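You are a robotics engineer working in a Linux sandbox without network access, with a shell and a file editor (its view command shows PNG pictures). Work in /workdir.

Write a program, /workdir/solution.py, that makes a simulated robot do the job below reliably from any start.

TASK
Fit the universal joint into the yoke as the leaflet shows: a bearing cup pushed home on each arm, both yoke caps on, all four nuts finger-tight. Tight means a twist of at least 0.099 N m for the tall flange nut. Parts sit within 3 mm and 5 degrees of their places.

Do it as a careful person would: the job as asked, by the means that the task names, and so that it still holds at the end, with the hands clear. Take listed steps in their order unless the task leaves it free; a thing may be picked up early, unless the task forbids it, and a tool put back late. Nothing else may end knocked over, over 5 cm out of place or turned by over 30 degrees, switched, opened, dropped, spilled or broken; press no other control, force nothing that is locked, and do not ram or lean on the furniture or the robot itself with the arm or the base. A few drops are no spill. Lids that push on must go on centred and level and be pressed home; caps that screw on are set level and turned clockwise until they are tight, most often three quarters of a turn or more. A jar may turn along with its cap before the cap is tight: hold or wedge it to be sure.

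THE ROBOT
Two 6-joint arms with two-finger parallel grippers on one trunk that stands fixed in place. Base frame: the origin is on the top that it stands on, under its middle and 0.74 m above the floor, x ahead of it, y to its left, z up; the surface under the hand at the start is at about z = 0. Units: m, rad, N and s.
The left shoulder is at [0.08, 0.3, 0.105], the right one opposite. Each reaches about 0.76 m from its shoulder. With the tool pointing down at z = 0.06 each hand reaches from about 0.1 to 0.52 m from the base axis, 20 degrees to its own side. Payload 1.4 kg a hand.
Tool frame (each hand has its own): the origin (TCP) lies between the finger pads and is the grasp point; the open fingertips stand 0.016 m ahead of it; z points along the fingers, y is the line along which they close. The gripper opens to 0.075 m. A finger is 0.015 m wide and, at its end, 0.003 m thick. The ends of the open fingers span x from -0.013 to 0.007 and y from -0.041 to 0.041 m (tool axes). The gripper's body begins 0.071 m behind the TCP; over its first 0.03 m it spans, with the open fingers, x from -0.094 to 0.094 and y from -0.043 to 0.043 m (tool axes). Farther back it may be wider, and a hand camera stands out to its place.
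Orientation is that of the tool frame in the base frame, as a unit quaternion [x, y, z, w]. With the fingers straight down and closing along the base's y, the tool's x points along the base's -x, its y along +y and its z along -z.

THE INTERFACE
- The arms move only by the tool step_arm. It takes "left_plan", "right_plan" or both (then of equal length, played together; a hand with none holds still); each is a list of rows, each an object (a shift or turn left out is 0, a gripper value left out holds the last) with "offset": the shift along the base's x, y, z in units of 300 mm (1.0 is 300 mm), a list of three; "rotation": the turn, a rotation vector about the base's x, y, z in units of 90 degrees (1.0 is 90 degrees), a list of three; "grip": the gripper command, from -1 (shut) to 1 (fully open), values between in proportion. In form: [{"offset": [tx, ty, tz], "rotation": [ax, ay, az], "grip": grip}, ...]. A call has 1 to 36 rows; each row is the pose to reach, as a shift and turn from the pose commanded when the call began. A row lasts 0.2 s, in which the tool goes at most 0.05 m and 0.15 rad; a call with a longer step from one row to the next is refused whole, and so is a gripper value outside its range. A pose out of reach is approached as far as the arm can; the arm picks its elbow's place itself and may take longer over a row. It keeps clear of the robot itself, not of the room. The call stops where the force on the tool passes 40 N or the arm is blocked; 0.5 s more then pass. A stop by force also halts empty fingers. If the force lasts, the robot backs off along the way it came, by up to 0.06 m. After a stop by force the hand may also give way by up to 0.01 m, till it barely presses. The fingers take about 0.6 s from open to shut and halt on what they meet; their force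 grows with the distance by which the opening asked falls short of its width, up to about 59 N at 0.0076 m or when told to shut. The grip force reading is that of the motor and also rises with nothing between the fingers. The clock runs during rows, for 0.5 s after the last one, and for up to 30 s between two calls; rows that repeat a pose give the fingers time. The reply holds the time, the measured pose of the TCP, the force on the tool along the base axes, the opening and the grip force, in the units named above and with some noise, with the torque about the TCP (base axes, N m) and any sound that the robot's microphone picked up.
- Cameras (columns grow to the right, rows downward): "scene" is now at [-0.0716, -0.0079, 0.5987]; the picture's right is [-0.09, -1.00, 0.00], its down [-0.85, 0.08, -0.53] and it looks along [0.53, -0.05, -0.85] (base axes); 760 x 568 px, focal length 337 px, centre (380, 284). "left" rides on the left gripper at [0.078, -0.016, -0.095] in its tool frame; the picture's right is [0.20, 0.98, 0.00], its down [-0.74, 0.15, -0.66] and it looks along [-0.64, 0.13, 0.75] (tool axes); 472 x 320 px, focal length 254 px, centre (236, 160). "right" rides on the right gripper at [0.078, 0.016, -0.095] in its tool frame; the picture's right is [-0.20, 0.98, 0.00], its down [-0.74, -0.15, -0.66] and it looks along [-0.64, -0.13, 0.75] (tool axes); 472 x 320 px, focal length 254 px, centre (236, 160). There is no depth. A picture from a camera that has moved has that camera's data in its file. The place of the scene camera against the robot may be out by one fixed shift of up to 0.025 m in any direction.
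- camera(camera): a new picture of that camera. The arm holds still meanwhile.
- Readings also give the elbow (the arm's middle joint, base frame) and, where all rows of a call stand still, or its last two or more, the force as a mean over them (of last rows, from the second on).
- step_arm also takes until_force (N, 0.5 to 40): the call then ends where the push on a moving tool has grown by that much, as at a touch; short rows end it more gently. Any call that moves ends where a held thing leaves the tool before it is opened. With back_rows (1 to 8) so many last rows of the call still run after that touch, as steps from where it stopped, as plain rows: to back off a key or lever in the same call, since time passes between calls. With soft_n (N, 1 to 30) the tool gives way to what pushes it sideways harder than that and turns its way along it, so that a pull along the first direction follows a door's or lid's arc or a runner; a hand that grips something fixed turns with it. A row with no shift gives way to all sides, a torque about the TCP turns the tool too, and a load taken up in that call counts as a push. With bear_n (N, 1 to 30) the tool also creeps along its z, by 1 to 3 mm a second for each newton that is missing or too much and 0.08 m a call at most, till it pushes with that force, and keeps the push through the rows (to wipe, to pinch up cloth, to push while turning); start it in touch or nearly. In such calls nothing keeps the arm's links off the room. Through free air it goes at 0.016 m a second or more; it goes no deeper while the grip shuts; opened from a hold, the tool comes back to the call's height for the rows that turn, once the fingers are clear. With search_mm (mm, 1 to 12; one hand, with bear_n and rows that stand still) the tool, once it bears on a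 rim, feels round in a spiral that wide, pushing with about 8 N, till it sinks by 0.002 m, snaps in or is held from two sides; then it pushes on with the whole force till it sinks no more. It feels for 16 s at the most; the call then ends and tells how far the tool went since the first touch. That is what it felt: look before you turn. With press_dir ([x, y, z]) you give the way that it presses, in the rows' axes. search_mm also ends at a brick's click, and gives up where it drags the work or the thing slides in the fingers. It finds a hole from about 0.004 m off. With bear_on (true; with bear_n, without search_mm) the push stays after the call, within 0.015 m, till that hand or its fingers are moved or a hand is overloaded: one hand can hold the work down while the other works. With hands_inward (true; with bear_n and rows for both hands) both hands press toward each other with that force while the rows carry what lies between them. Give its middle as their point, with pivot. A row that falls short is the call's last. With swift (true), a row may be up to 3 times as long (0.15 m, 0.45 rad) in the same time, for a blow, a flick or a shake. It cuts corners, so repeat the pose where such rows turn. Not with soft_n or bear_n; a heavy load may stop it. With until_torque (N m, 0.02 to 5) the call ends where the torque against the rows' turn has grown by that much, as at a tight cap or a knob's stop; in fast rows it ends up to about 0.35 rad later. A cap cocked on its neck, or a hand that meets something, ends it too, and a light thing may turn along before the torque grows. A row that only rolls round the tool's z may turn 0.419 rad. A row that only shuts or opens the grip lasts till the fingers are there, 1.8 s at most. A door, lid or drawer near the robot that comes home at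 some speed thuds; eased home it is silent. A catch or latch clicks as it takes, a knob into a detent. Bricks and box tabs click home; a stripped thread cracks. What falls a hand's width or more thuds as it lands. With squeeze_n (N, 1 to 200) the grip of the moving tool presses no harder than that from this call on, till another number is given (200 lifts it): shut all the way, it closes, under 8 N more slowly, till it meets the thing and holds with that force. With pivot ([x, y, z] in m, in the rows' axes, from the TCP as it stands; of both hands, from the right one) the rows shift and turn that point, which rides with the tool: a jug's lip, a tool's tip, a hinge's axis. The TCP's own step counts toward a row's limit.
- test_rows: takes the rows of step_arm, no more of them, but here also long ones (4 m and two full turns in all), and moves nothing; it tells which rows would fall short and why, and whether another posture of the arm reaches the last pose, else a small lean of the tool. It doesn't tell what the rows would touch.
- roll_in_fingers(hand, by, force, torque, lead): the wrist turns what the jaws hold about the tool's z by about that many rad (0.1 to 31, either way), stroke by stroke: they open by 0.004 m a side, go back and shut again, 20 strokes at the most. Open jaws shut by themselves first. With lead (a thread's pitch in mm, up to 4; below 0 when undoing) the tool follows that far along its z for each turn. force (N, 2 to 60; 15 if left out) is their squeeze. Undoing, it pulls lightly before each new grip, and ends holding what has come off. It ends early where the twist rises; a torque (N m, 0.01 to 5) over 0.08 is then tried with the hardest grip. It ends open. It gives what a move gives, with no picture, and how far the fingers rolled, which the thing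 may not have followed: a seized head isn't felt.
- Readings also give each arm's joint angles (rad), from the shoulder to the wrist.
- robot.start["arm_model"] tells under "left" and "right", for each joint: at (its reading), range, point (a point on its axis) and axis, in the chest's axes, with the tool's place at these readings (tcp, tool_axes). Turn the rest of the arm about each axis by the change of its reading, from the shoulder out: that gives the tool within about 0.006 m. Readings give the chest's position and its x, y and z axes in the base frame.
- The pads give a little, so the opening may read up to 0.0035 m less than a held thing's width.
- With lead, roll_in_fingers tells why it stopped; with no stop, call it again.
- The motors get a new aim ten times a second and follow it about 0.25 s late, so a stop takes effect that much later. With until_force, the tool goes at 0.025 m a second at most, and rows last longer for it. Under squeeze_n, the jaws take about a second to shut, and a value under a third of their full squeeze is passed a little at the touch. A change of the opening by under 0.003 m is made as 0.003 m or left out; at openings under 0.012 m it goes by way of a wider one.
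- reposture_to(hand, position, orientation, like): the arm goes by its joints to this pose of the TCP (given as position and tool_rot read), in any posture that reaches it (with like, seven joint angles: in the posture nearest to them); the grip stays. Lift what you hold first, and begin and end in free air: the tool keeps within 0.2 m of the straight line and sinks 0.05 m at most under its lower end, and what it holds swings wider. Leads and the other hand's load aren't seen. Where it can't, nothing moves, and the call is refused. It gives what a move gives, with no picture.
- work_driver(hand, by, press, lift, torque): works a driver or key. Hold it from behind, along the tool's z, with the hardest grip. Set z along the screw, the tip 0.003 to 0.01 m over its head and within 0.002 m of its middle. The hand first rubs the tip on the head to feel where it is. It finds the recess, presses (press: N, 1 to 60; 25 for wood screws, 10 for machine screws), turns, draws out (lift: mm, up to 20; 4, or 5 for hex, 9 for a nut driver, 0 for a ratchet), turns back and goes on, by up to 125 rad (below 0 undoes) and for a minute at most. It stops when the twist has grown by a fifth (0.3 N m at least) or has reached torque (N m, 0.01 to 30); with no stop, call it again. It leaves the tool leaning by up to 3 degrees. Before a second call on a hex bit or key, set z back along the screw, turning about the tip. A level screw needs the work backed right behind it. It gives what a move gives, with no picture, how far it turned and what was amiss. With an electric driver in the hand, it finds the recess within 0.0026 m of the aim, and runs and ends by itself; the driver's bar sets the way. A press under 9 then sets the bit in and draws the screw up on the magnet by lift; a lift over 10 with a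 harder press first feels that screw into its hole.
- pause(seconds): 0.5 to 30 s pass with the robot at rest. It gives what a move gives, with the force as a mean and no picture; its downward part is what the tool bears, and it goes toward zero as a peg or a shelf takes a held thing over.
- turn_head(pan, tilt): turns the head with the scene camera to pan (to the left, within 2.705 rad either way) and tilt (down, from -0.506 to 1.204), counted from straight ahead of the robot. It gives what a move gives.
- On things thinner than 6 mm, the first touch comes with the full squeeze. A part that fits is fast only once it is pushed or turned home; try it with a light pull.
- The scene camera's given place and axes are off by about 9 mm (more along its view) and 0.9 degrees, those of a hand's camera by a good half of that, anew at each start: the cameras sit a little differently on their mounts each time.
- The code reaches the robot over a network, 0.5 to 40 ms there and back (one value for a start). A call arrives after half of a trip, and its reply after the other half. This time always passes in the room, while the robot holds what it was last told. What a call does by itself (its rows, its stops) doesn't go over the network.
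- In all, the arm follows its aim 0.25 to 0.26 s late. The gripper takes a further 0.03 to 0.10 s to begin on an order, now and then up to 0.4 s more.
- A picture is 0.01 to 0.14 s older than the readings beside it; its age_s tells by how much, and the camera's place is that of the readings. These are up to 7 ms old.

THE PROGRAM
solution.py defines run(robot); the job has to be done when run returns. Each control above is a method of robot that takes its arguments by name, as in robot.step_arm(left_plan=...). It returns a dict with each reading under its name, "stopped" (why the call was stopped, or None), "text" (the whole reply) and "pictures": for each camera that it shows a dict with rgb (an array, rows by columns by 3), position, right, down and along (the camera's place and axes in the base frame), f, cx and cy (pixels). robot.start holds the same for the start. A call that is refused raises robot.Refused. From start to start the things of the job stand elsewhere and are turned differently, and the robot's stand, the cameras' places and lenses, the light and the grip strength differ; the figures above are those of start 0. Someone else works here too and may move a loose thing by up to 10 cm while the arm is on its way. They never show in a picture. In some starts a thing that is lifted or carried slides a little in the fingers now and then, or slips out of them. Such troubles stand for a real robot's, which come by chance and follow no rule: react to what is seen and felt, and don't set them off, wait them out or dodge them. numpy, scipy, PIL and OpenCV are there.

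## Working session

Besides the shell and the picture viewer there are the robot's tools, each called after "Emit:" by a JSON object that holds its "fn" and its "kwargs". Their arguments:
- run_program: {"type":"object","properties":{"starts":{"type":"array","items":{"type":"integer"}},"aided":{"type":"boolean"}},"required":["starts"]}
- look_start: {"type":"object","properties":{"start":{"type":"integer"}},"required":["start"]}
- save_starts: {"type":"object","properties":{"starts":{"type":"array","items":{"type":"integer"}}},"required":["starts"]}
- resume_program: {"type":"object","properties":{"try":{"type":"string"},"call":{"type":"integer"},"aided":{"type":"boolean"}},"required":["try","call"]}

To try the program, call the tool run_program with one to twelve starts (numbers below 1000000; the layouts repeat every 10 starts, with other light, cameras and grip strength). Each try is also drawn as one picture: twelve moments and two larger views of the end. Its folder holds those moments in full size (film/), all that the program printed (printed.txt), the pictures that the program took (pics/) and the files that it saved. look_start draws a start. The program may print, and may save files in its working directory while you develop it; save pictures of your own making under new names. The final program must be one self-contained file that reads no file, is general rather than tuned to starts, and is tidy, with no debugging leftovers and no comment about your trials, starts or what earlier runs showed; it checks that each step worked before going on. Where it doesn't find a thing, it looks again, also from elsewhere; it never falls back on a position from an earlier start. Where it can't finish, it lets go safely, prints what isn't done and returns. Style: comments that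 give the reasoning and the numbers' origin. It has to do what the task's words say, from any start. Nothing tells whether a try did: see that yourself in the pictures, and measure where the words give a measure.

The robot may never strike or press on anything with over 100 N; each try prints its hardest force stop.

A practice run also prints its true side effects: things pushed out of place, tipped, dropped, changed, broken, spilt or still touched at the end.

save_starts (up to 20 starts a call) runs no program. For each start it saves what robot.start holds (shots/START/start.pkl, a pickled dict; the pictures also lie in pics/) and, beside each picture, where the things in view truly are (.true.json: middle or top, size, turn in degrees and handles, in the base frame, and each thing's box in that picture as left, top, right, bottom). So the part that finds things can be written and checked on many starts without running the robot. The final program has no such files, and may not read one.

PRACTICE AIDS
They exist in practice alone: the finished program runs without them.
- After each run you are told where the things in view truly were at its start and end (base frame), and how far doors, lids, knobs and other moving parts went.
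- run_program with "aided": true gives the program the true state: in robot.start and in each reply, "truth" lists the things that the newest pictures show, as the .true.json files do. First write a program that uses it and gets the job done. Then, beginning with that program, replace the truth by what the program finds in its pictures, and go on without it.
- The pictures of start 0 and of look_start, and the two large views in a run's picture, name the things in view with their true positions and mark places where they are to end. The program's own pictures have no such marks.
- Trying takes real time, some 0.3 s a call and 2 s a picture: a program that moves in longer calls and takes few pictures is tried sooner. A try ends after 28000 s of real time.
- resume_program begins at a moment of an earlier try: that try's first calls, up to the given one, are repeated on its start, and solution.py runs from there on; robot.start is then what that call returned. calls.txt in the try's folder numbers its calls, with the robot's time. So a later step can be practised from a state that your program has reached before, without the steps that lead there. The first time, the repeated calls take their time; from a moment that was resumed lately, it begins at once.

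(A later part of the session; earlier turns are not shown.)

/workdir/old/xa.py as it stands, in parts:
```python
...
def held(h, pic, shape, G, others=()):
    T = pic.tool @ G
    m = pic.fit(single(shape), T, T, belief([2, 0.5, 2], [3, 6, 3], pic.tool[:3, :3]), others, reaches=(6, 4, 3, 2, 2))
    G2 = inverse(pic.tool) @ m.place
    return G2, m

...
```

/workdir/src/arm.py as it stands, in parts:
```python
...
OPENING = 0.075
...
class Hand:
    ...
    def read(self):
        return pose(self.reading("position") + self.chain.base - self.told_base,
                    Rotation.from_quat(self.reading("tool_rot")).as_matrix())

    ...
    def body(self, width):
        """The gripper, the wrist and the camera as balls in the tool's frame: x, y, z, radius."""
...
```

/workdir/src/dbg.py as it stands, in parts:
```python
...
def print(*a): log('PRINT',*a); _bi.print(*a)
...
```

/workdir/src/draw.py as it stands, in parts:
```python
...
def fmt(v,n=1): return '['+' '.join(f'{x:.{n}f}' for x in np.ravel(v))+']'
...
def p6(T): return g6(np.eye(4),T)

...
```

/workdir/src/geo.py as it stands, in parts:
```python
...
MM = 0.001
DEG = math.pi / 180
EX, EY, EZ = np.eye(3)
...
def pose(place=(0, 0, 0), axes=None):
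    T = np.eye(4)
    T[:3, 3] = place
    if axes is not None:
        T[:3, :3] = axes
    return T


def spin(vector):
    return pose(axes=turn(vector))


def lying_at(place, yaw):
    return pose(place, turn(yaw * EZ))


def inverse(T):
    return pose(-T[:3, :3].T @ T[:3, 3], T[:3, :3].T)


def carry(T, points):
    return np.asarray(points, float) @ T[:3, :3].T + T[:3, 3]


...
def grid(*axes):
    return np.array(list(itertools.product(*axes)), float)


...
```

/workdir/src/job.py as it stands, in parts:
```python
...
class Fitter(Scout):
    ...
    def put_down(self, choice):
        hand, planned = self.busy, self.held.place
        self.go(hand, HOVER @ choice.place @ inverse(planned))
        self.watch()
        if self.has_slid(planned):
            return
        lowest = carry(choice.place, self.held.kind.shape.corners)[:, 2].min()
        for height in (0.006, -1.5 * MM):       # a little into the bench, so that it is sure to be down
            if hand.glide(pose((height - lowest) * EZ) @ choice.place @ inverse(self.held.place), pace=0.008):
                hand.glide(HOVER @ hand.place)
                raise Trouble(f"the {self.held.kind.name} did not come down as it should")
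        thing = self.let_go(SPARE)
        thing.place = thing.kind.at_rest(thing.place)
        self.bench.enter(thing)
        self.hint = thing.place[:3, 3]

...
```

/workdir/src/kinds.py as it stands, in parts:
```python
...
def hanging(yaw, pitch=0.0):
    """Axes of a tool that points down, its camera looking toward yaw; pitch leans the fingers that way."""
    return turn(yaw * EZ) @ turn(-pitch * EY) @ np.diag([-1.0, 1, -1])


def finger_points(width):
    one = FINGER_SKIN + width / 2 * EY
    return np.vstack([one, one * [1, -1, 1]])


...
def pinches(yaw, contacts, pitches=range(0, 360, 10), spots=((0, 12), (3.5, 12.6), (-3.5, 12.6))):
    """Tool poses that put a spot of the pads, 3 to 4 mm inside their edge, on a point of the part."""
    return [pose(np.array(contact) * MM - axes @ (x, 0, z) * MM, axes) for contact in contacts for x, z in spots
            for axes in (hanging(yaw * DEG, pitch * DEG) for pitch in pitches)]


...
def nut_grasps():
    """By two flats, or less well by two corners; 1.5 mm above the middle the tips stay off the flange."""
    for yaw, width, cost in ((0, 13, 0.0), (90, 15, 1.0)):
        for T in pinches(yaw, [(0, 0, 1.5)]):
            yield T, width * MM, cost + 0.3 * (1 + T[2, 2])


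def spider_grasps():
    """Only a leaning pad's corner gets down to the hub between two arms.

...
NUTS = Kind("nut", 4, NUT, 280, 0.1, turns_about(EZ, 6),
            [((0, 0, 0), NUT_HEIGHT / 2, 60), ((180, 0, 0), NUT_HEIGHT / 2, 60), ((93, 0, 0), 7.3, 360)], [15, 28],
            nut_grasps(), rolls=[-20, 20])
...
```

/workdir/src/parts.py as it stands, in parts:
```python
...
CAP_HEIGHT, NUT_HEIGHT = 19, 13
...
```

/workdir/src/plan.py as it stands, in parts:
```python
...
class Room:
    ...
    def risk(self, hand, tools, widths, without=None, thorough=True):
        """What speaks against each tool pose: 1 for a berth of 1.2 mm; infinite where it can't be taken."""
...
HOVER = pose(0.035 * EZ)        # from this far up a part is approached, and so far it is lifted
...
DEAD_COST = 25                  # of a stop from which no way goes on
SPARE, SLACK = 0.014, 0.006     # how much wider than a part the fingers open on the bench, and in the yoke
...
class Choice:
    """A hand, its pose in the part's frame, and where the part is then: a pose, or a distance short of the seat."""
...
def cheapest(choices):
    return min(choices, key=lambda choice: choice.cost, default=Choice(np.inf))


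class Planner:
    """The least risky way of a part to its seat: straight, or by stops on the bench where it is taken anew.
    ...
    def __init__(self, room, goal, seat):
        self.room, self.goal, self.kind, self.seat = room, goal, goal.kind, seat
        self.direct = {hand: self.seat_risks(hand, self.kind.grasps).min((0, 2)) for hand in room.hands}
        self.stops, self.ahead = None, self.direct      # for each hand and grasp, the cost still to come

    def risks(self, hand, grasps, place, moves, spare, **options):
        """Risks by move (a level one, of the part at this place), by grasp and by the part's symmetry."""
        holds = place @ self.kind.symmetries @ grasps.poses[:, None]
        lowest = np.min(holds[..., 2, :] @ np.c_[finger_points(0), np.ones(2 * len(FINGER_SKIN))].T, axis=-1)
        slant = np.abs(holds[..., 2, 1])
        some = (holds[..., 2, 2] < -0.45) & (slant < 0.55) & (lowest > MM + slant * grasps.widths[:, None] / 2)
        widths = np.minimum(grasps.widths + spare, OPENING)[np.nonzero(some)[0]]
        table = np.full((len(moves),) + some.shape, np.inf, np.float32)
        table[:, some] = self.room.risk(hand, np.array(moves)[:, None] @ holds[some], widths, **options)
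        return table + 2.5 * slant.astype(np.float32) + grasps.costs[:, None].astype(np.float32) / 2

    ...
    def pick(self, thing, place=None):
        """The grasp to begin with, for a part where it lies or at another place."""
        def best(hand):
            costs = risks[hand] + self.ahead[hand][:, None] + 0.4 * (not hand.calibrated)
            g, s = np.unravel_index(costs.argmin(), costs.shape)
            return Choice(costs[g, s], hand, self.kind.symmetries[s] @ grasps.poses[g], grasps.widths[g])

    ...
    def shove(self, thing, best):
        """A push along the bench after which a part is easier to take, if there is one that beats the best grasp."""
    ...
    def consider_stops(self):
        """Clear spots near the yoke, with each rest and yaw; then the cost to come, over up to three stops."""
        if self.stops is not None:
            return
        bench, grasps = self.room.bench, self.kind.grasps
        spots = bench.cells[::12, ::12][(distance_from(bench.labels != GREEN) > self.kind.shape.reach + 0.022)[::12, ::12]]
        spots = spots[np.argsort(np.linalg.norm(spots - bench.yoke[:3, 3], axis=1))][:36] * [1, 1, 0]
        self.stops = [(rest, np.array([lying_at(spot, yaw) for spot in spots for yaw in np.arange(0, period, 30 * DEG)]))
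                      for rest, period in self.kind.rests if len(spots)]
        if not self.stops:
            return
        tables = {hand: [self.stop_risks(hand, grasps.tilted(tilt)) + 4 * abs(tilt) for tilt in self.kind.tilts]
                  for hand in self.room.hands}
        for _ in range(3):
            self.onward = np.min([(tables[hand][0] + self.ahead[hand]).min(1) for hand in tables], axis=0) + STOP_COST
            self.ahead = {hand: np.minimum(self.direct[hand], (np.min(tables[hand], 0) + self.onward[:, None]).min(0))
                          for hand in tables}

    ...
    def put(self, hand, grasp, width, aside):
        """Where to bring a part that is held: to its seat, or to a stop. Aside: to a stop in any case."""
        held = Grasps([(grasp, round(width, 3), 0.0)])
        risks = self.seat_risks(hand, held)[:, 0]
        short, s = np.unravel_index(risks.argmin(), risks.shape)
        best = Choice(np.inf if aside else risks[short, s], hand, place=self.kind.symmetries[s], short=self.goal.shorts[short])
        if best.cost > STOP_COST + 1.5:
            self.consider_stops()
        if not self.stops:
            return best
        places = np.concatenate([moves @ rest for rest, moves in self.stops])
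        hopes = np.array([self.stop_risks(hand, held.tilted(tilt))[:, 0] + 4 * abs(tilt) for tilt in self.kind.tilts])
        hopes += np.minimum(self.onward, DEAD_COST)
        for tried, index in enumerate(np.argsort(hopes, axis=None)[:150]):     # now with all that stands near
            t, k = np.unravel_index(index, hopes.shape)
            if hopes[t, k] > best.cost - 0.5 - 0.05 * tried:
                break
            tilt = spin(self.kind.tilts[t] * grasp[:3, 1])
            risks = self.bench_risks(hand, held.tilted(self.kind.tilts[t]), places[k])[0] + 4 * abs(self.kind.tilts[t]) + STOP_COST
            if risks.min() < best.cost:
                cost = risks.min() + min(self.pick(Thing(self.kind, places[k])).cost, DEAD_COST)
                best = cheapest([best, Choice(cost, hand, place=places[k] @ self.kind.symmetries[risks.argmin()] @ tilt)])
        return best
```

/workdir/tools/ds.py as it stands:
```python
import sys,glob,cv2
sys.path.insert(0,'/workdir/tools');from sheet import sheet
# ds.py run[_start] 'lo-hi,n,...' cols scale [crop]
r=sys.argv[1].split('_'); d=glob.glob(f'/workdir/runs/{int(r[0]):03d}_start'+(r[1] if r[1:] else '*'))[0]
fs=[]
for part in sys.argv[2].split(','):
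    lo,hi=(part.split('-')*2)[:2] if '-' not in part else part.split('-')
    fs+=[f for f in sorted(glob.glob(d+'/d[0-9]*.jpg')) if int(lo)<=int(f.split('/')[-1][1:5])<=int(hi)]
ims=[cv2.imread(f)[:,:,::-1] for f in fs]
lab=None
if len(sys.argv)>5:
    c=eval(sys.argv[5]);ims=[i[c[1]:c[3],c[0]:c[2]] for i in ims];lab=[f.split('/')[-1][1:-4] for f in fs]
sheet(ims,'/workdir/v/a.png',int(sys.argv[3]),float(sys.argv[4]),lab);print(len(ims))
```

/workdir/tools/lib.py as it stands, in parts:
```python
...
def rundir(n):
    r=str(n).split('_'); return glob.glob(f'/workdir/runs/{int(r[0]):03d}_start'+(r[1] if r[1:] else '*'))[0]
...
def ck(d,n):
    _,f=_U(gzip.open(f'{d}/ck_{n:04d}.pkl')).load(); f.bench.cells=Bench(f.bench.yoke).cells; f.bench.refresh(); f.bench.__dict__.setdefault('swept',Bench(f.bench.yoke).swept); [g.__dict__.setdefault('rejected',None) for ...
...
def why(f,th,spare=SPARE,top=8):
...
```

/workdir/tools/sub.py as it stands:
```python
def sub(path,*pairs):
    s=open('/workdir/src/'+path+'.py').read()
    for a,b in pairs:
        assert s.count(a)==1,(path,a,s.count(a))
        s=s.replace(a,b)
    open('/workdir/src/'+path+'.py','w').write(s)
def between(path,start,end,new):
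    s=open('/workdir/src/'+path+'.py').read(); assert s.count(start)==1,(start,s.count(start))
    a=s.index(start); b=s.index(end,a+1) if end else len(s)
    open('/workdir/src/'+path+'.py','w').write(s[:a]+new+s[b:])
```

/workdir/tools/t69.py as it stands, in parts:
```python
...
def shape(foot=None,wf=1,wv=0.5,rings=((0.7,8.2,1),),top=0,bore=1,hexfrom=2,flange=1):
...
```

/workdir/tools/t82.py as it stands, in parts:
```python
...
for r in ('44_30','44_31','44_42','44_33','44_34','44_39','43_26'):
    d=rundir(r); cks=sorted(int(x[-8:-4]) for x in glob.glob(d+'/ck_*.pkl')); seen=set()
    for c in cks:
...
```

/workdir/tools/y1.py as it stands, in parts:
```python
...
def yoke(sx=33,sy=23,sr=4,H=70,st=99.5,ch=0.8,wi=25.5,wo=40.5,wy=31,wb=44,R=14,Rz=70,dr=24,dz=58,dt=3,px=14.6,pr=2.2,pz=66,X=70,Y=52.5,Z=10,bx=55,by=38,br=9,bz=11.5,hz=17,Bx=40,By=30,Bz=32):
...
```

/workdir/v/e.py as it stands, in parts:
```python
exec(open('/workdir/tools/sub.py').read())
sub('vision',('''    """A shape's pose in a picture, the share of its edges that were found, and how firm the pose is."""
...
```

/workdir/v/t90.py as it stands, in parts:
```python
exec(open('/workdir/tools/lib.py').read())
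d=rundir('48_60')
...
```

View /workdir/start0/pics/000_scene.png

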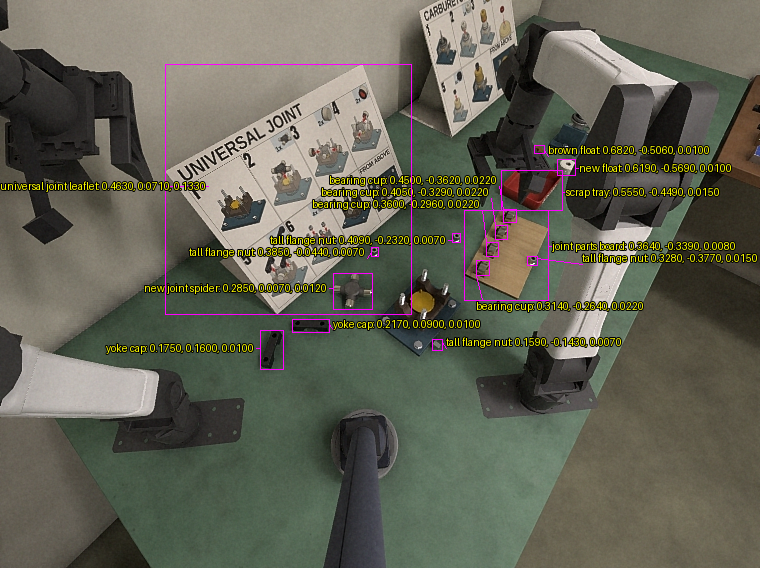

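```bash
cd /workdir && grep -n "shove\|   pick \|   put \|identify" runs/048_start60/log.txt | awk -F'[][]' '$2>=440' | cut -c1-260 | head -50; echo; grep -n "shove\|   pick \|   put \|identify" runs/048_start70/log.txt | awk -F'[][]' '$2>=343' | cut -c1-260 | head -60
```

```text
1275:[440]    pick nut[94.3 -146.7 7.9 79.7 -48.9 -17.8] truth [2 -2 -1] y138.0 t90 -> Choice(inf right w=0.013000000000000001 short=None grasp[0.0 0.0 13.5 0.0 180.0 0.0])
1276:[440]    shove nut[94.3 -146.7 7.9 79.7 -48.9 -17.8] truth [2 -2 -1] y138.0 t90 Choice(inf right w=0.013000000000000001 short=None grasp[0.0 0.0 13.5 0.0 180.0 0.0]) -> Choice(inf right w=0.013000000000000001 short=None grasp[0.0 0.0 13.5 0.0 180.0 0.0]) 
1282:[442]    identify  [94.5 -145.0 8.0] nut 0.2000 -> nut[94.2 -147.0 7.9 79.8 -48.8 -17.6] truth [2 -2 -1] y138.0 t90 (1.5s) 
1287:[442]    pick nut[94.2 -147.0 7.9 79.8 -48.8 -17.6] truth [2 -2 -1] y138.0 t90 -> Choice(inf right w=0.013000000000000001 short=None grasp[0.0 0.0 13.5 0.0 180.0 0.0])
1288:[442]    shove nut[94.2 -147.0 7.9 79.8 -48.8 -17.6] truth [2 -2 -1] y138.0 t90 Choice(inf right w=0.013000000000000001 short=None grasp[0.0 0.0 13.5 0.0 180.0 0.0]) -> Choice(5.8 right w=None short=[0.01552914 0.05795555 0.        ]  place[88.4 -168.6 20
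1289:[442] > shove nut[94.2 -147.0 7.9 79.8 -48.8 -17.6] truth [2 -2 -1] y138.0 t90 Choice(5.8 right w=None short=[0.01552914 0.05795555 0.        ]  place[88.4 -168.6 20.0 178.5 -23.5 0.0]) t=904.7 real=1983
1303:[452]    identify  [100.5 -96.7 8.0] nut 0.2000 -> nut[101.4 -98.2 7.9 87.7 -30.8 1.0] truth [1 -4 -1] y161.0 t90 (1.7s) 
1307:[452]    pick nut[101.4 -98.2 7.9 87.7 -30.8 1.0] truth [1 -4 -1] y161.0 t90 -> Choice(inf right w=0.013000000000000001 short=None grasp[0.0 0.0 13.5 0.0 180.0 0.0])
1308:[452]    shove nut[101.4 -98.2 7.9 87.7 -30.8 1.0] truth [1 -4 -1] y161.0 t90 Choice(inf right w=0.013000000000000001 short=None grasp[0.0 0.0 13.5 0.0 180.0 0.0]) -> Choice(6.3 left w=None short=[-0.04242641  0.04242641  0.        ]  place[119.2 -112.0 2
1309:[452] > shove nut[101.4 -98.2 7.9 87.7 -30.8 1.0] truth [1 -4 -1] y161.0 t90 Choice(6.3 left w=None short=[-0.04242641  0.04242641  0.        ]  place[119.2 -112.0 21.0 162.2 67.2 -14.2]) t=926.5 real=2022
1326:[463]    identify  [63.8 -65.6 8.0] nut 0.2000 ->  (1.6s) 
1330:[463]    pick nut[395.1 -244.0 6.5 0.0 0.0 5.7] truth [9 2 0] y94.0 t0 -> Choice(0.6 right w=0.013000000000000001 short=None grasp[-1.0 0.0 14.5 0.0 160.0 0.0])
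1337:[467]    identify  [395.1 -244.0 6.5] -> nut[394.2 -247.2 6.5 0.0 0.0 2.6] truth [10 5 0] y94.0 t0 (1.3s) 
1370:[476]    put -> Choice(0.3 right w=None short=0.0  place[0.0 0.0 0.0 0.0 0.0 60.0]) (0.0s) 
1532:[593]    pick nut[311.3 -388.7 14.5 0.0 0.0 56.6] truth [12 2 0] y149.0 t0 -> Choice(0.6 right w=0.013000000000000001 short=None grasp[-4.1 0.0 12.8 0.0 160.0 0.0])
1536:[596]    identify  [311.3 -388.7 14.5] -> nut[309.8 -392.3 14.5 0.0 0.0 -1.6] truth [13 5 0] y149.0 t0 (1.4s) 
1571:[607]    put -> Choice(0.3 right w=None short=0.0  place[0.0 0.0 0.0 0.0 0.0 120.0]) (0.0s) 
1786:[748]    identify  [58.9 -64.5 8.0] nut 0.2000 -> nut[62.0 -65.6 7.9 82.5 -43.5 -12.0] truth [2 -7 -1] y145.0 t90 (2.0s) 
1789:[748]    pick nut[62.0 -65.6 7.9 82.5 -43.5 -12.0] truth [2 -7 -1] y145.0 t90 -> Choice(7.4 left w=0.013000000000000001 short=None grasp[6.3 10.9 5.0 90.7 52.4 -90.7])
1790:[748]    shove nut[62.0 -65.6 7.9 82.5 -43.5 -12.0] truth [2 -7 -1] y145.0 t90 Choice(7.4 left w=0.013000000000000001 short=None grasp[6.3 10.9 5.0 90.7 52.4 -90.7]) -> Choice(7.4 left w=0.013000000000000001 short=None grasp[6.3 10.9 5.0 90.7 52.4 -90.7])
1797:[752]    identify  [62.0 -65.6 7.9] ->  (1.9s) 
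1845:[766]    identify  [381.5 -54.2 8.0] nut 0.2000 -> nut[380.4 -52.7 6.5 0.0 0.0 -2.5] truth [-1 -1 0] y90.0 t0 (1.4s) 
1848:[766]    pick nut[380.4 -52.7 6.5 0.0 0.0 -2.5] truth [-1 -1 0] y90.0 t0 -> Choice(0.7 right w=0.013000000000000001 short=None grasp[-1.6 -2.8 14.2 -76.4 132.3 20.5])
1855:[770]    identify  [380.4 -52.7 6.5] -> nut[375.2 -60.1 6.5 0.0 0.0 -0.9] truth [5 6 0] y90.0 t0 (1.5s) 
1863:[770]    pick nut[375.3 -60.0 6.5 0.0 0.0 -1.8] truth [5 6 0] y90.0 t0 -> Choice(0.7 right w=0.013000000000000001 short=None grasp[-0.5 -0.9 14.5 -81.0 140.4 14.3])
1867:[772]    identify  [375.3 -60.0 6.5] -> nut[374.8 -61.1 6.5 0.0 0.0 -0.8] truth [5 7 0] y90.0 t0 (1.4s) 
1907:[783]    put -> Choice(0.3 right w=None short=0.0  place[0.0 0.0 0.0 0.0 0.0 0.0]) (0.0s) 
2072:[906]    identify  [172.0 -56.0 8.0] nut 0.0000 ->  (0.9s) 
2073:[906]    identify  [181.2 30.3 11.3] ->  (0.6s) 
2080:[908]    identify  [92.0 -168.0 8.0] nut 0.0040 ->  (1.0s) 
2081:[908]    identify  [62.7 -72.6 11.3] -> nut[63.5 -70.6 8.1 78.9 -44.6 -11.4] truth [0 -3 -1] y145.0 t90 (1.3s) 
2084:[908]    pick nut[63.5 -70.6 8.1 78.9 -44.6 -11.4] truth [0 -3 -1] y145.0 t90 -> Choice(6.7 left w=0.013000000000000001 short=None grasp[6.3 10.9 5.0 90.7 52.4 -90.7])
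2091:[912]    identify  [63.5 -70.6 8.1] ->  (1.5s) 
2124:[921]    put -> Choice(inf left w=None short=0.0  place[0.0 0.0 0.0 0.0 0.0 0.0]) (0.4s) 
2130:[922]    put -> Choice(inf left w=None short=0.0  place[0.0 0.0 0.0 0.0 0.0 0.0]) (0.6s) 
2136:[923]    put -> Choice(inf left w=None short=0.0  place[0.0 0.0 0.0 0.0 0.0 0.0]) (0.6s) 
2142:[924]    put -> Choice(inf left w=None short=0.0  place[0.0 0.0 0.0 0.0 0.0 0.0]) (0.7s) 
2148:[925]    put -> Choice(inf left w=None short=0.0  place[0.0 0.0 0.0 0.0 0.0 0.0]) (0.7s) 
2154:[926]    put -> Choice(inf left w=None short=0.0  place[0.0 0.0 0.0 0.0 0.0 0.0]) (0.7s) 
2160:[927]    put -> Choice(inf left w=None short=0.0  place[0.0 0.0 0.0 0.0 0.0 0.0]) (0.7s) 
2166:[928]    put -> Choice(inf left w=None short=0.0  place[0.0 0.0 0.0 0.0 0.0 0.0]) (0.7s) 
2172:[929]    put -> Choice(inf left w=None short=0.0  place[0.0 0.0 0.0 0.0 0.0 0.0]) (0.7s) 
2178:[930]    put -> Choice(inf left w=None short=0.0  place[0.0 0.0 0.0 0.0 0.0 0.0]) (0.7s) 
2184:[931]    put -> Choice(inf left w=None short=0.0  place[0.0 0.0 0.0 0.0 0.0 0.0]) (0.7s) 
2190:[932]    put -> Choice(inf left w=None short=0.0  place[0.0 0.0 0.0 0.0 0.0 0.0]) (0.7s) 
2196:[933]    put -> Choice(inf left w=None short=0.0  place[0.0 0.0 0.0 0.0 0.0 0.0]) (0.7s) 
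2202:[934]    put -> Choice(inf left w=None short=0.0  place[0.0 0.0 0.0 0.0 0.0 0.0]) (0.7s) 
2208:[935]    put -> Choice(inf left w=None short=0.0  place[0.0 0.0 0.0 0.0 0.0 0.0]) (0.3s) 
2214:[936]    put -> Choice(inf left w=None short=0.0  place[0.0 0.0 0.0 0.0 0.0 0.0]) (0.4s) 
2221:[937]    put -> Choice(inf left w=None short=0.0  place[0.0 0.0 0.0 0.0 0.0 0.0]) (0.4s) 

978:[343]    pick nut[145.6 -138.8 7.9 78.3 -51.4 -20.4] truth [2 0 -1] y134.0 t90 -> Choice(inf right w=0.013000000000000001 short=None grasp[0.0 0.0 13.5 0.0 180.0 0.0])
979:[343]    shove nut[145.6 -138.8 7.9 78.3 -51.4 -20.4] truth [2 0 -1] y134.0 t90 Choice(inf right w=0.013000000000000001 short=None grasp[0.0 0.0 13.5 0.0 180.0 0.0]) -> Choice(inf right w=0.013000000000000001 short=None grasp[0.0 0.0 13.5 0.0 180.0 0.0]) (
985:[345]    identify  [148.0 -135.3 8.0] nut 0.2000 -> nut[145.4 -138.5 7.9 77.6 -52.6 -21.7] truth [2 -0 -1] y134.0 t90 (1.9s) 
990:[345]    pick nut[145.4 -138.5 7.9 77.6 -52.6 -21.7] truth [2 -0 -1] y134.0 t90 -> Choice(inf right w=0.013000000000000001 short=None grasp[0.0 0.0 13.5 0.0 180.0 0.0])
991:[345]    shove nut[145.4 -138.5 7.9 77.6 -52.6 -21.7] truth [2 -0 -1] y134.0 t90 Choice(inf right w=0.013000000000000001 short=None grasp[0.0 0.0 13.5 0.0 180.0 0.0]) -> Choice(6.3 right w=None short=[-0.04242641  0.04242641  0.        ]  place[159.6 -158.
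992:[345] > shove nut[145.4 -138.5 7.9 77.6 -52.6 -21.7] truth [2 -0 -1] y134.0 t90 Choice(6.3 right w=None short=[-0.04242641  0.04242641  0.        ]  place[159.6 -158.6 21.1 -68.6 -160.4 -27.1]) t=659.9 real=1420
1007:[356]    identify  [122.8 -93.1 8.0] nut 0.2000 ->  (1.7s) 
1011:[356]    pick nut[375.9 -45.0 6.5 0.0 0.0 1.8] truth [-3 5 0] y90.0 t0 -> Choice(0.7 right w=0.013000000000000001 short=None grasp[-1.6 -2.8 14.2 -76.4 132.3 20.5])
1016:[359]    identify  [375.9 -45.0 6.5] -> nut[376.8 -47.0 6.5 0.0 0.0 -0.2] truth [-3 7 0] y90.0 t0 (1.4s) 
1042:[366]    put -> Choice(0.3 right w=None short=0.0  place[0.0 0.0 0.0 0.0 0.0 0.0]) (0.0s) 
1199:[481]    pick nut[391.5 -237.6 6.5 0.0 0.0 3.5] truth [6 10 0] y94.0 t0 -> Choice(0.7 right w=0.013000000000000001 short=None grasp[0.6 -1.1 14.5 85.6 148.2 -7.5])
1204:[485]    identify  [391.5 -237.6 6.5] -> nut[390.9 -236.6 6.5 0.0 0.0 3.1] truth [6 9 0] y94.0 t0 (1.3s) 
1230:[492]    put -> Choice(0.3 right w=None short=0.0  place[0.0 0.0 0.0 0.0 0.0 180.0]) (0.0s) 
1394:[615]    identify  [111.3 -97.1 8.0] nut 0.2000 -> nut[105.5 -98.4 7.6 35.3 110.0 104.4] truth [4 -4 -1] y-39.0 t93 (1.9s) 
1397:[615]    pick nut[105.5 -98.4 7.6 35.3 110.0 104.4] truth [4 -4 -1] y-39.0 t93 -> Choice(6.5 right w=0.015 short=None grasp[0.0 12.6 -2.0 69.3 69.3 -69.3])
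1403:[618]    identify  [105.5 -98.4 7.6] ->  (1.6s) 
1416:[622]    identify  [120.0 -94.7 8.0] nut 0.2000 -> nut[102.5 -101.3 7.6 89.2 -30.9 -29.4] truth [7 -1 -1] y-39.0 t93 (1.8s) 
1419:[622]    pick nut[102.5 -101.3 7.6 89.2 -30.9 -29.4] truth [7 -1 -1] y-39.0 t93 -> Choice(6.8 left w=0.015 short=None grasp[0.0 13.0 0.5 54.3 54.3 -77.6])
1432:[638]    pick nut[102.5 -101.3 7.6 89.2 -30.9 -29.4] truth [7 -1 -1] y-39.0 t93 -> Choice(6.4 left w=0.015 short=None grasp[0.0 13.0 0.5 54.3 54.3 -77.6])
1438:[641]    identify  [102.5 -101.3 7.6] ->  (1.9s) 
1460:[648]    identify  [309.3 -380.8 8.0] nut 0.2000 -> nut[303.6 -380.1 14.5 0.0 0.0 -0.7] truth [13 7 0] y149.0 t0 (1.5s) 
1463:[648]    pick nut[303.6 -380.1 14.5 0.0 0.0 -0.7] truth [13 7 0] y149.0 t0 -> Choice(0.6 right w=0.013000000000000001 short=None grasp[-3.8 -6.6 12.1 -81.0 140.4 14.3])
1467:[651]    identify  [303.6 -380.1 14.5] -> nut[306.3 -379.3 14.5 0.0 0.0 2.2] truth [10 7 0] y149.0 t0 (1.5s) 
1496:[660]    put -> Choice(0.3 right w=None short=0.0  place[0.0 0.0 0.0 0.0 0.0 0.0]) (0.0s) 
1659:[783]    identify  [199.1 -416.3 8.0] nut 0.0000 ->  (1.5s) 
1660:[783]    identify  [165.5 -357.8 11.3] ->  (0.9s) 
1667:[785]    identify  [108.4 -96.6 8.0] nut 0.2040 -> nut[108.6 -98.1 7.6 88.8 -32.5 -30.9] truth [1 -5 -1] y-39.0 t93 (1.9s) 
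1670:[785]    pick nut[108.6 -98.1 7.6 88.8 -32.5 -30.9] truth [1 -5 -1] y-39.0 t93 -> Choice(6.3 right w=0.015 short=None grasp[0.0 12.6 5.0 69.3 -69.3 69.3])
1676:[788]    identify  [108.6 -98.1 7.6] ->  (1.9s) 
1714:[797]    put -> Choice(5.3 right w=None short=None  place[364.0 -184.0 7.3 30.4 -113.6 -107.8]) (0.2s) 
1728:[804]    pick nut[363.7 -183.7 7.3 30.4 -113.6 -107.8] truth [6 5 -0] y-149.0 t93 -> Choice(2.1 left w=0.015 short=None grasp[0.0 12.7 4.8 90.7 -90.7 52.4])
1736:[809]    identify  [363.7 -183.7 7.3] ->  (2.1s) 
1744:[809]    pick nut[367.6 -173.5 7.3 27.9 -115.3 -109.4] truth [2 -5 -0] y-149.0 t93 -> Choice(2.0 left w=0.015 short=None grasp[0.0 11.9 6.9 97.5 -97.5 45.5])
1748:[811]    identify  [367.6 -173.5 7.3] ->  (2.0s) 
1795:[824]    put -> Choice(0.3 left w=None short=0.0  place[0.0 0.0 0.0 0.0 0.0 0.0]) (0.0s) 
```

```bash
cd /workdir && mkdir -p old/src048 && cp src/*.py old/src048/ && grep -n "NUT" src/parts.py | head -20 && cat > /tmp/e1.py <<'EOF'
exec(open('/workdir/tools/sub.py').read())
sub('kinds',
('''    """By two flats, or less well by two corners; 1.5 mm above the middle the tips stay off the flange."""
''','''    """By two flats, or less well by two corners; 1.5 mm above the middle the tips stay off the flange.

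    One that lies on its side can also be carried into the open by its two ends.
    """
'''),
('''            yield T, width * MM, cost + 0.3 * (1 + T[2, 2])
''','''            yield T, width * MM, cost + 0.3 * (1 + T[2, 2])
    for side in (1, -1):
        for T in pinches(0, [(0, 0, 0)], range(0, 60, 10), [(0, 12), (4.5, 12.6), (-4.5, 12.6)]):
            yield spin(side * 90 * DEG * EX) @ T, NUT_HEIGHT * MM, 0.3
'''))
sub('plan',
('''        slant = np.abs(holds[..., 2, 1])
        some = (holds[..., 2, 2] < -0.45) & (slant < 0.55) & (lowest > MM + slant * grasps.widths[:, None] / 2)
''','''        slant, body = np.abs(holds[..., 2, 1]), hand.body(0.03)
        some = (holds[..., 2, 2] < -0.45) & (slant < 0.55) & (lowest > MM + slant * grasps.widths[:, None] / 2)
        some &= np.min(holds[..., 2, :3] @ body[:, :3].T + holds[..., 2, 3:] - body[:, 3], axis=-1) > MM
'''),
('''        spots = spots[np.argsort(np.linalg.norm(spots - bench.yoke[:3, 3], axis=1))][:36] * [1, 1, 0]
        self.stops = [(rest, np.array([lying_at(spot, yaw) for spot in spots for yaw in np.arange(0, period, 30 * DEG)]))
                      for rest, period in self.kind.rests if len(spots)]
''','''        self.spots = spots[np.argsort(np.linalg.norm(spots - bench.yoke[:3, 3], axis=1))][:36] * [1, 1, 0]
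        self.stops = [(rest, np.array([lying_at(spot, yaw) for spot in self.spots for yaw in np.arange(0, period, 30 * DEG)]))
                      for rest, period in self.kind.rests if len(spots)]
'''),
('''        self.stops, self.ahead = None, self.direct      # for each hand and grasp, the cost still to come
''','''        self.spots = self.stops = None
        self.ahead = self.direct        # for each hand and grasp, the cost still to come
'''),
('''@ self.kind.symmetries[risks.argmin()] @ tilt)])
        return best
''','''@ self.kind.symmetries[risks.argmin()] @ tilt)])
        return best if np.isfinite(best.cost) else self.release(hand, grasp, width)

    def release(self, hand, grasp, width):
        """A part that fits no rest as it is held is let go of over a clear spot, with the tips 2 mm above it at the least."""
        choices, width = [], min(width + SPARE, OPENING)
        for yaw, pitch in grid(range(0, 360, 30), range(-30, 46, 15)) * DEG:
            place = pose(axes=hanging(yaw, pitch) @ grasp[:3, :3].T)
            bottom = carry(place, self.kind.shape.corners)[:, 2].min()
            fall = max(bottom - carry(place @ grasp, finger_points(width))[:, 2].min() + 2 * MM, 0)
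            places = np.array([pose(spot + (fall - bottom) * EZ) @ place for spot in self.spots])
            risks = self.room.risk(hand, np.array([places, HOVER @ places]) @ grasp, width).max(0)
            choices.append(Choice(DEAD_COST + risks.min() + 0.3 * fall / MM, hand, place=places[risks.argmin()]))
        return cheapest(choices)
'''))
sub('job',
('''        lowest = carry(choice.place, self.held.kind.shape.corners)[:, 2].min()
''','''        lowest = min(carry(choice.place, self.held.kind.shape.corners)[:, 2].min(), 0)
'''))
EOF
python3 /tmp/e1.py && cat tools/env.py && cat > tools/t92.py <<'EOF'
exec(open('/workdir/tools/lib.py').read())
import time
for run,n in (('48_70',343),('48_70',345),('47_50',836),('48_60',440),('48_60',442),('48_60',452),('48_60',748),('48_70',615),('48_70',780)):
    d=rundir(run)
    cks=sorted(int(os.path.basename(p)[3:7]) for p in glob.glob(d+'/ck_*.pkl')); n=max(c for c in cks if c<=n)
    f=ck(d,n); f.room.failures=[]
    ths=[t for t in f.bench.loose if t.kind is NUTS and abs(t.place[2,2])<0.5]
    if not ths: print(run,n,'none'); continue
    th=ths[0]; t0=time.time(); P=Planner(f.room,f.goal,f.seat); c=P.pick(th)
    print(run,n,p6(th.place),'axis',fmt(th.place[:3,2],2),'->',round(float(c.cost),1),c.hand.side,c.width,'ends' if abs(c.grasp[2,1])>0.9 else 'side',p6(th.place@c.grasp),f'{time.time()-t0:.1f}s')
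    if np.isfinite(c.cost):
        c2=P.put(c.hand,c.grasp,c.width,False); print('     put',round(float(c2.cost),1),p6(c2.place))
f=ck(rundir('48_60'),921); P=Planner(f.room,f.goal,f.seat); t0=time.time(); c=P.put(f.busy,inverse(f.held.place),f.busy.width+MM,False); print(c.cost,p6(c.place),p6(c.place@inverse(f.held.place)),time.time()-t0)
EOF
python3 tools/t92.py
```

```text
10:CAP_HEIGHT, NUT_HEIGHT = 19, 13
115:    s, h = Shape(), NUT_HEIGHT / 2
183:YOKE, SPIDER, CUP, CAP, NUT = yoke_shape(), spider_shape(), cup_shape(), cap_shape(), nut_shape()
import sys,pickle,json,time,glob;sys.path.insert(0,'/workdir/tools')
from sheet import sheet
import os
for _m in ('geo','parts','vision','kinds','arm','bench','plan','scout','job','draw'):
    if os.path.exists(f'/workdir/src/{_m}.py'): exec(compile(open(f'/workdir/src/{_m}.py').read(),f'/workdir/src/{_m}.py','exec'))
np.set_printoptions(linewidth=200,suppress=True)
48_70 343 [145.6 -138.8 7.9 78.3 -51.4 -20.4] axis [-0.73 -0.69 -0.05] -> inf right 0.013000000000000001 side [135.8 -148.0 7.2 22.9 97.2 88.0] 0.6s
48_70 345 [145.4 -138.5 7.9 77.6 -52.6 -21.7] axis [-0.74 -0.67 -0.05] -> inf right 0.013000000000000001 side [135.3 -147.5 7.2 24.3 96.5 86.8] 0.7s
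47_50 833 none
48_60 440 [94.3 -146.7 7.9 79.7 -48.9 -17.8] axis [-0.68 -0.73 -0.05] -> 5.6 right 0.013000000000000001 ends [90.6 -144.1 20.5 -164.8 65.1 -1.7] 0.6s
     put 5.2 [316.0 -40.0 7.3 71.5 -71.5 -67.8]
48_60 442 [94.2 -147.0 7.9 79.8 -48.8 -17.6] axis [-0.68 -0.73 -0.05] -> 5.6 right 0.013000000000000001 ends [90.5 -144.5 20.5 -164.9 64.8 -1.7] 0.6s
     put 5.0 [316.0 -40.0 7.3 71.5 -71.5 -67.8]
48_60 452 [101.4 -98.2 7.9 87.7 -30.8 1.0] axis [-0.32 -0.95 -0.05] -> 5.6 right 0.013000000000000001 ends [99.0 -98.1 21.0 -172.6 28.0 14.3] 0.6s
     put 5.0 [316.0 -40.0 7.3 71.5 -71.5 -67.8]
48_60 745 none
48_70 612 none
48_70 780 none
25.22716503690349 [364.0 -136.0 10.2 47.9 -0.0 56.6] [361.4 -131.5 22.0 69.2 119.8 -28.7] 1.0483458042144775
```

```bash
cd /workdir && cat > tools/t93.py <<'EOF'
exec(open('/workdir/tools/lib.py').read())
f=ck(rundir('48_70'),345); th=[t for t in f.bench.loose if t.kind is NUTS and abs(t.place[2,2])<0.5][0]
print(np.round(th.place,3)); print('in yoke',p6(inverse(f.bench.yoke)@th.place), np.round((inverse(f.bench.yoke)@th.place)[:3,:3],2))
why(f,th)
P=Planner(f.room,f.goal,f.seat); c=P.pick(th); t0=time.time(); c=P.shove(th,c); print(c.cost,c.short,time.time()-t0)
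EOF
python3 tools/t93.py; sed -n 112,128p src/parts.py; sed -n 1,14p src/parts.py; python3 tools/ds.py 48_70 '345,349,356,615' 2 1
```

```text
[[ 0.613 -0.265 -0.745  0.145]
 [-0.713  0.222 -0.665 -0.139]
 [ 0.342  0.938 -0.052  0.008]
 [ 0.     0.     0.     1.   ]]
in yoke [-31.5 -64.3 7.9 91.4 -18.5 13.1] [[ 0.94 -0.34 -0.05]
 [-0.07 -0.03 -1.  ]
 [ 0.34  0.94 -0.05]]
fingers body other foot knuckle mast Rplate Rpost Lplate Lpost shoulder upper
right 116
   [-4 11 214 23 12 23 45 94 143 200 76 77] [86 10 131 59 23 -40] 0.013000000000000001
   [-4 0 230 44 45 51 43 91 173 222 74 83] [82 1 135 55 17 -48] 0.013000000000000001
   [-4 -3 303 40 44 61 43 79 219 285 57 72] [62 -15 141 59 20 111] 0.013000000000000001
   [-4 4 226 40 41 47 44 91 169 218 73 83] [83 2 135 55 17 -47] 0.013000000000000001
   [-4 -2 248 49 60 76 43 90 200 243 73 87] [78 -6 138 52 10 -53] 0.013000000000000001
   [-5 14 209 16 6 16 46 94 136 194 76 77] [88 12 130 59 22 -39] 0.013000000000000001
   [-4 -5 309 87 92 109 44 84 255 319 62 77] [61 -19 143 49 -8 -71] 0.013000000000000001
   [-5 8 223 35 37 42 44 91 164 214 73 82] [84 3 134 55 17 -46] 0.013000000000000001
left 93
   [-2 11 44 90 98 81 13 45 248 243 286 199] [-84 31 92 37 -6 57] 0.015
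   [-2 4 69 90 97 95 33 61 248 238 288 203] [-81 26 100 29 4 61] 0.015
   [-2 10 48 90 98 85 16 51 247 242 284 199] [-84 30 93 36 -5 58] 0.015
   [-3 11 45 90 98 83 14 48 247 243 286 199] [-84 30 93 36 -5 58] 0.015
   [-1 21 28 91 99 69 -3 37 249 247 285 195] [-87 36 84 45 -15 54] 0.015
   [-4 1 71 90 97 96 34 63 248 238 287 203] [-80 26 100 28 5 61] 0.015
   [-4 -2 74 90 97 98 36 67 248 237 286 203] [-80 25 101 28 5 61] 0.015
   [-4 -1 75 3 20 43 46 81 218 235 266 210] [-84 24 105 18 -24 -27] 0.013000000000000001
6.25997691549081 [-0.04242641  0.04242641  0.        ] 1.265881061553955

def nut_shape():
    """The origin lies at half height; the flange is at -z and two flats face along y."""
    s, h = Shape(), NUT_HEIGHT / 2
    corners = [7.45 * np.array([math.cos(k * 60 * DEG), math.sin(k * 60 * DEG), 0]) for k in range(7)]
    s.rod(-h * EZ, (1 - h) * EZ, 8.2)
    s.solid([corner + z * EZ for corner in corners for z in (1 - h, h)])
    s.ring(h * EZ, EZ, 4, 20)
    s.ring(-h * EZ, EZ, 4, 20)
    s.ring((0.7 - h) * EZ, EZ, 8.2, 28)
    for a, b in zip(corners, corners[1:]):
        s.line(a + h * EZ, b + h * EZ, 4)
        s.line(a + (2.2 - h) * EZ, b + (2.2 - h) * EZ, 4, 0.7)
        s.line(a + (2.2 - h) * EZ, a + h * EZ, 4, 0.8)
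        s.paint("grey", [(a + b) / 2 + z * EZ for z in (-1, 3)])
    for z in (-h, h):
        s.paint("grey", circle(z * EZ, EZ, 5.4, 12))


# The measures below (mm) are those of the kit and of the gripper, taken from close pictures.
# The yoke's frame: origin on the bench under its middle, x from saddle to saddle, z up.
AXIS_HEIGHT = 66        # top of the saddles, and the height of the seated spider's arms
STUD_X, STUD_Y, STUD_TOP = 33, 23, 97
PLATE_TOP, BOARD_TOP = 10, 8
ARM_END = 38.5          # half the spider's span
CUP_HALF, CUP_RADIUS, CUP_SEAL = 8.5, 13.5, 3.2
CAP_HEIGHT, NUT_HEIGHT = 19, 13


def yoke_shape():
    s, top = Shape(), AXIS_HEIGHT
3
```

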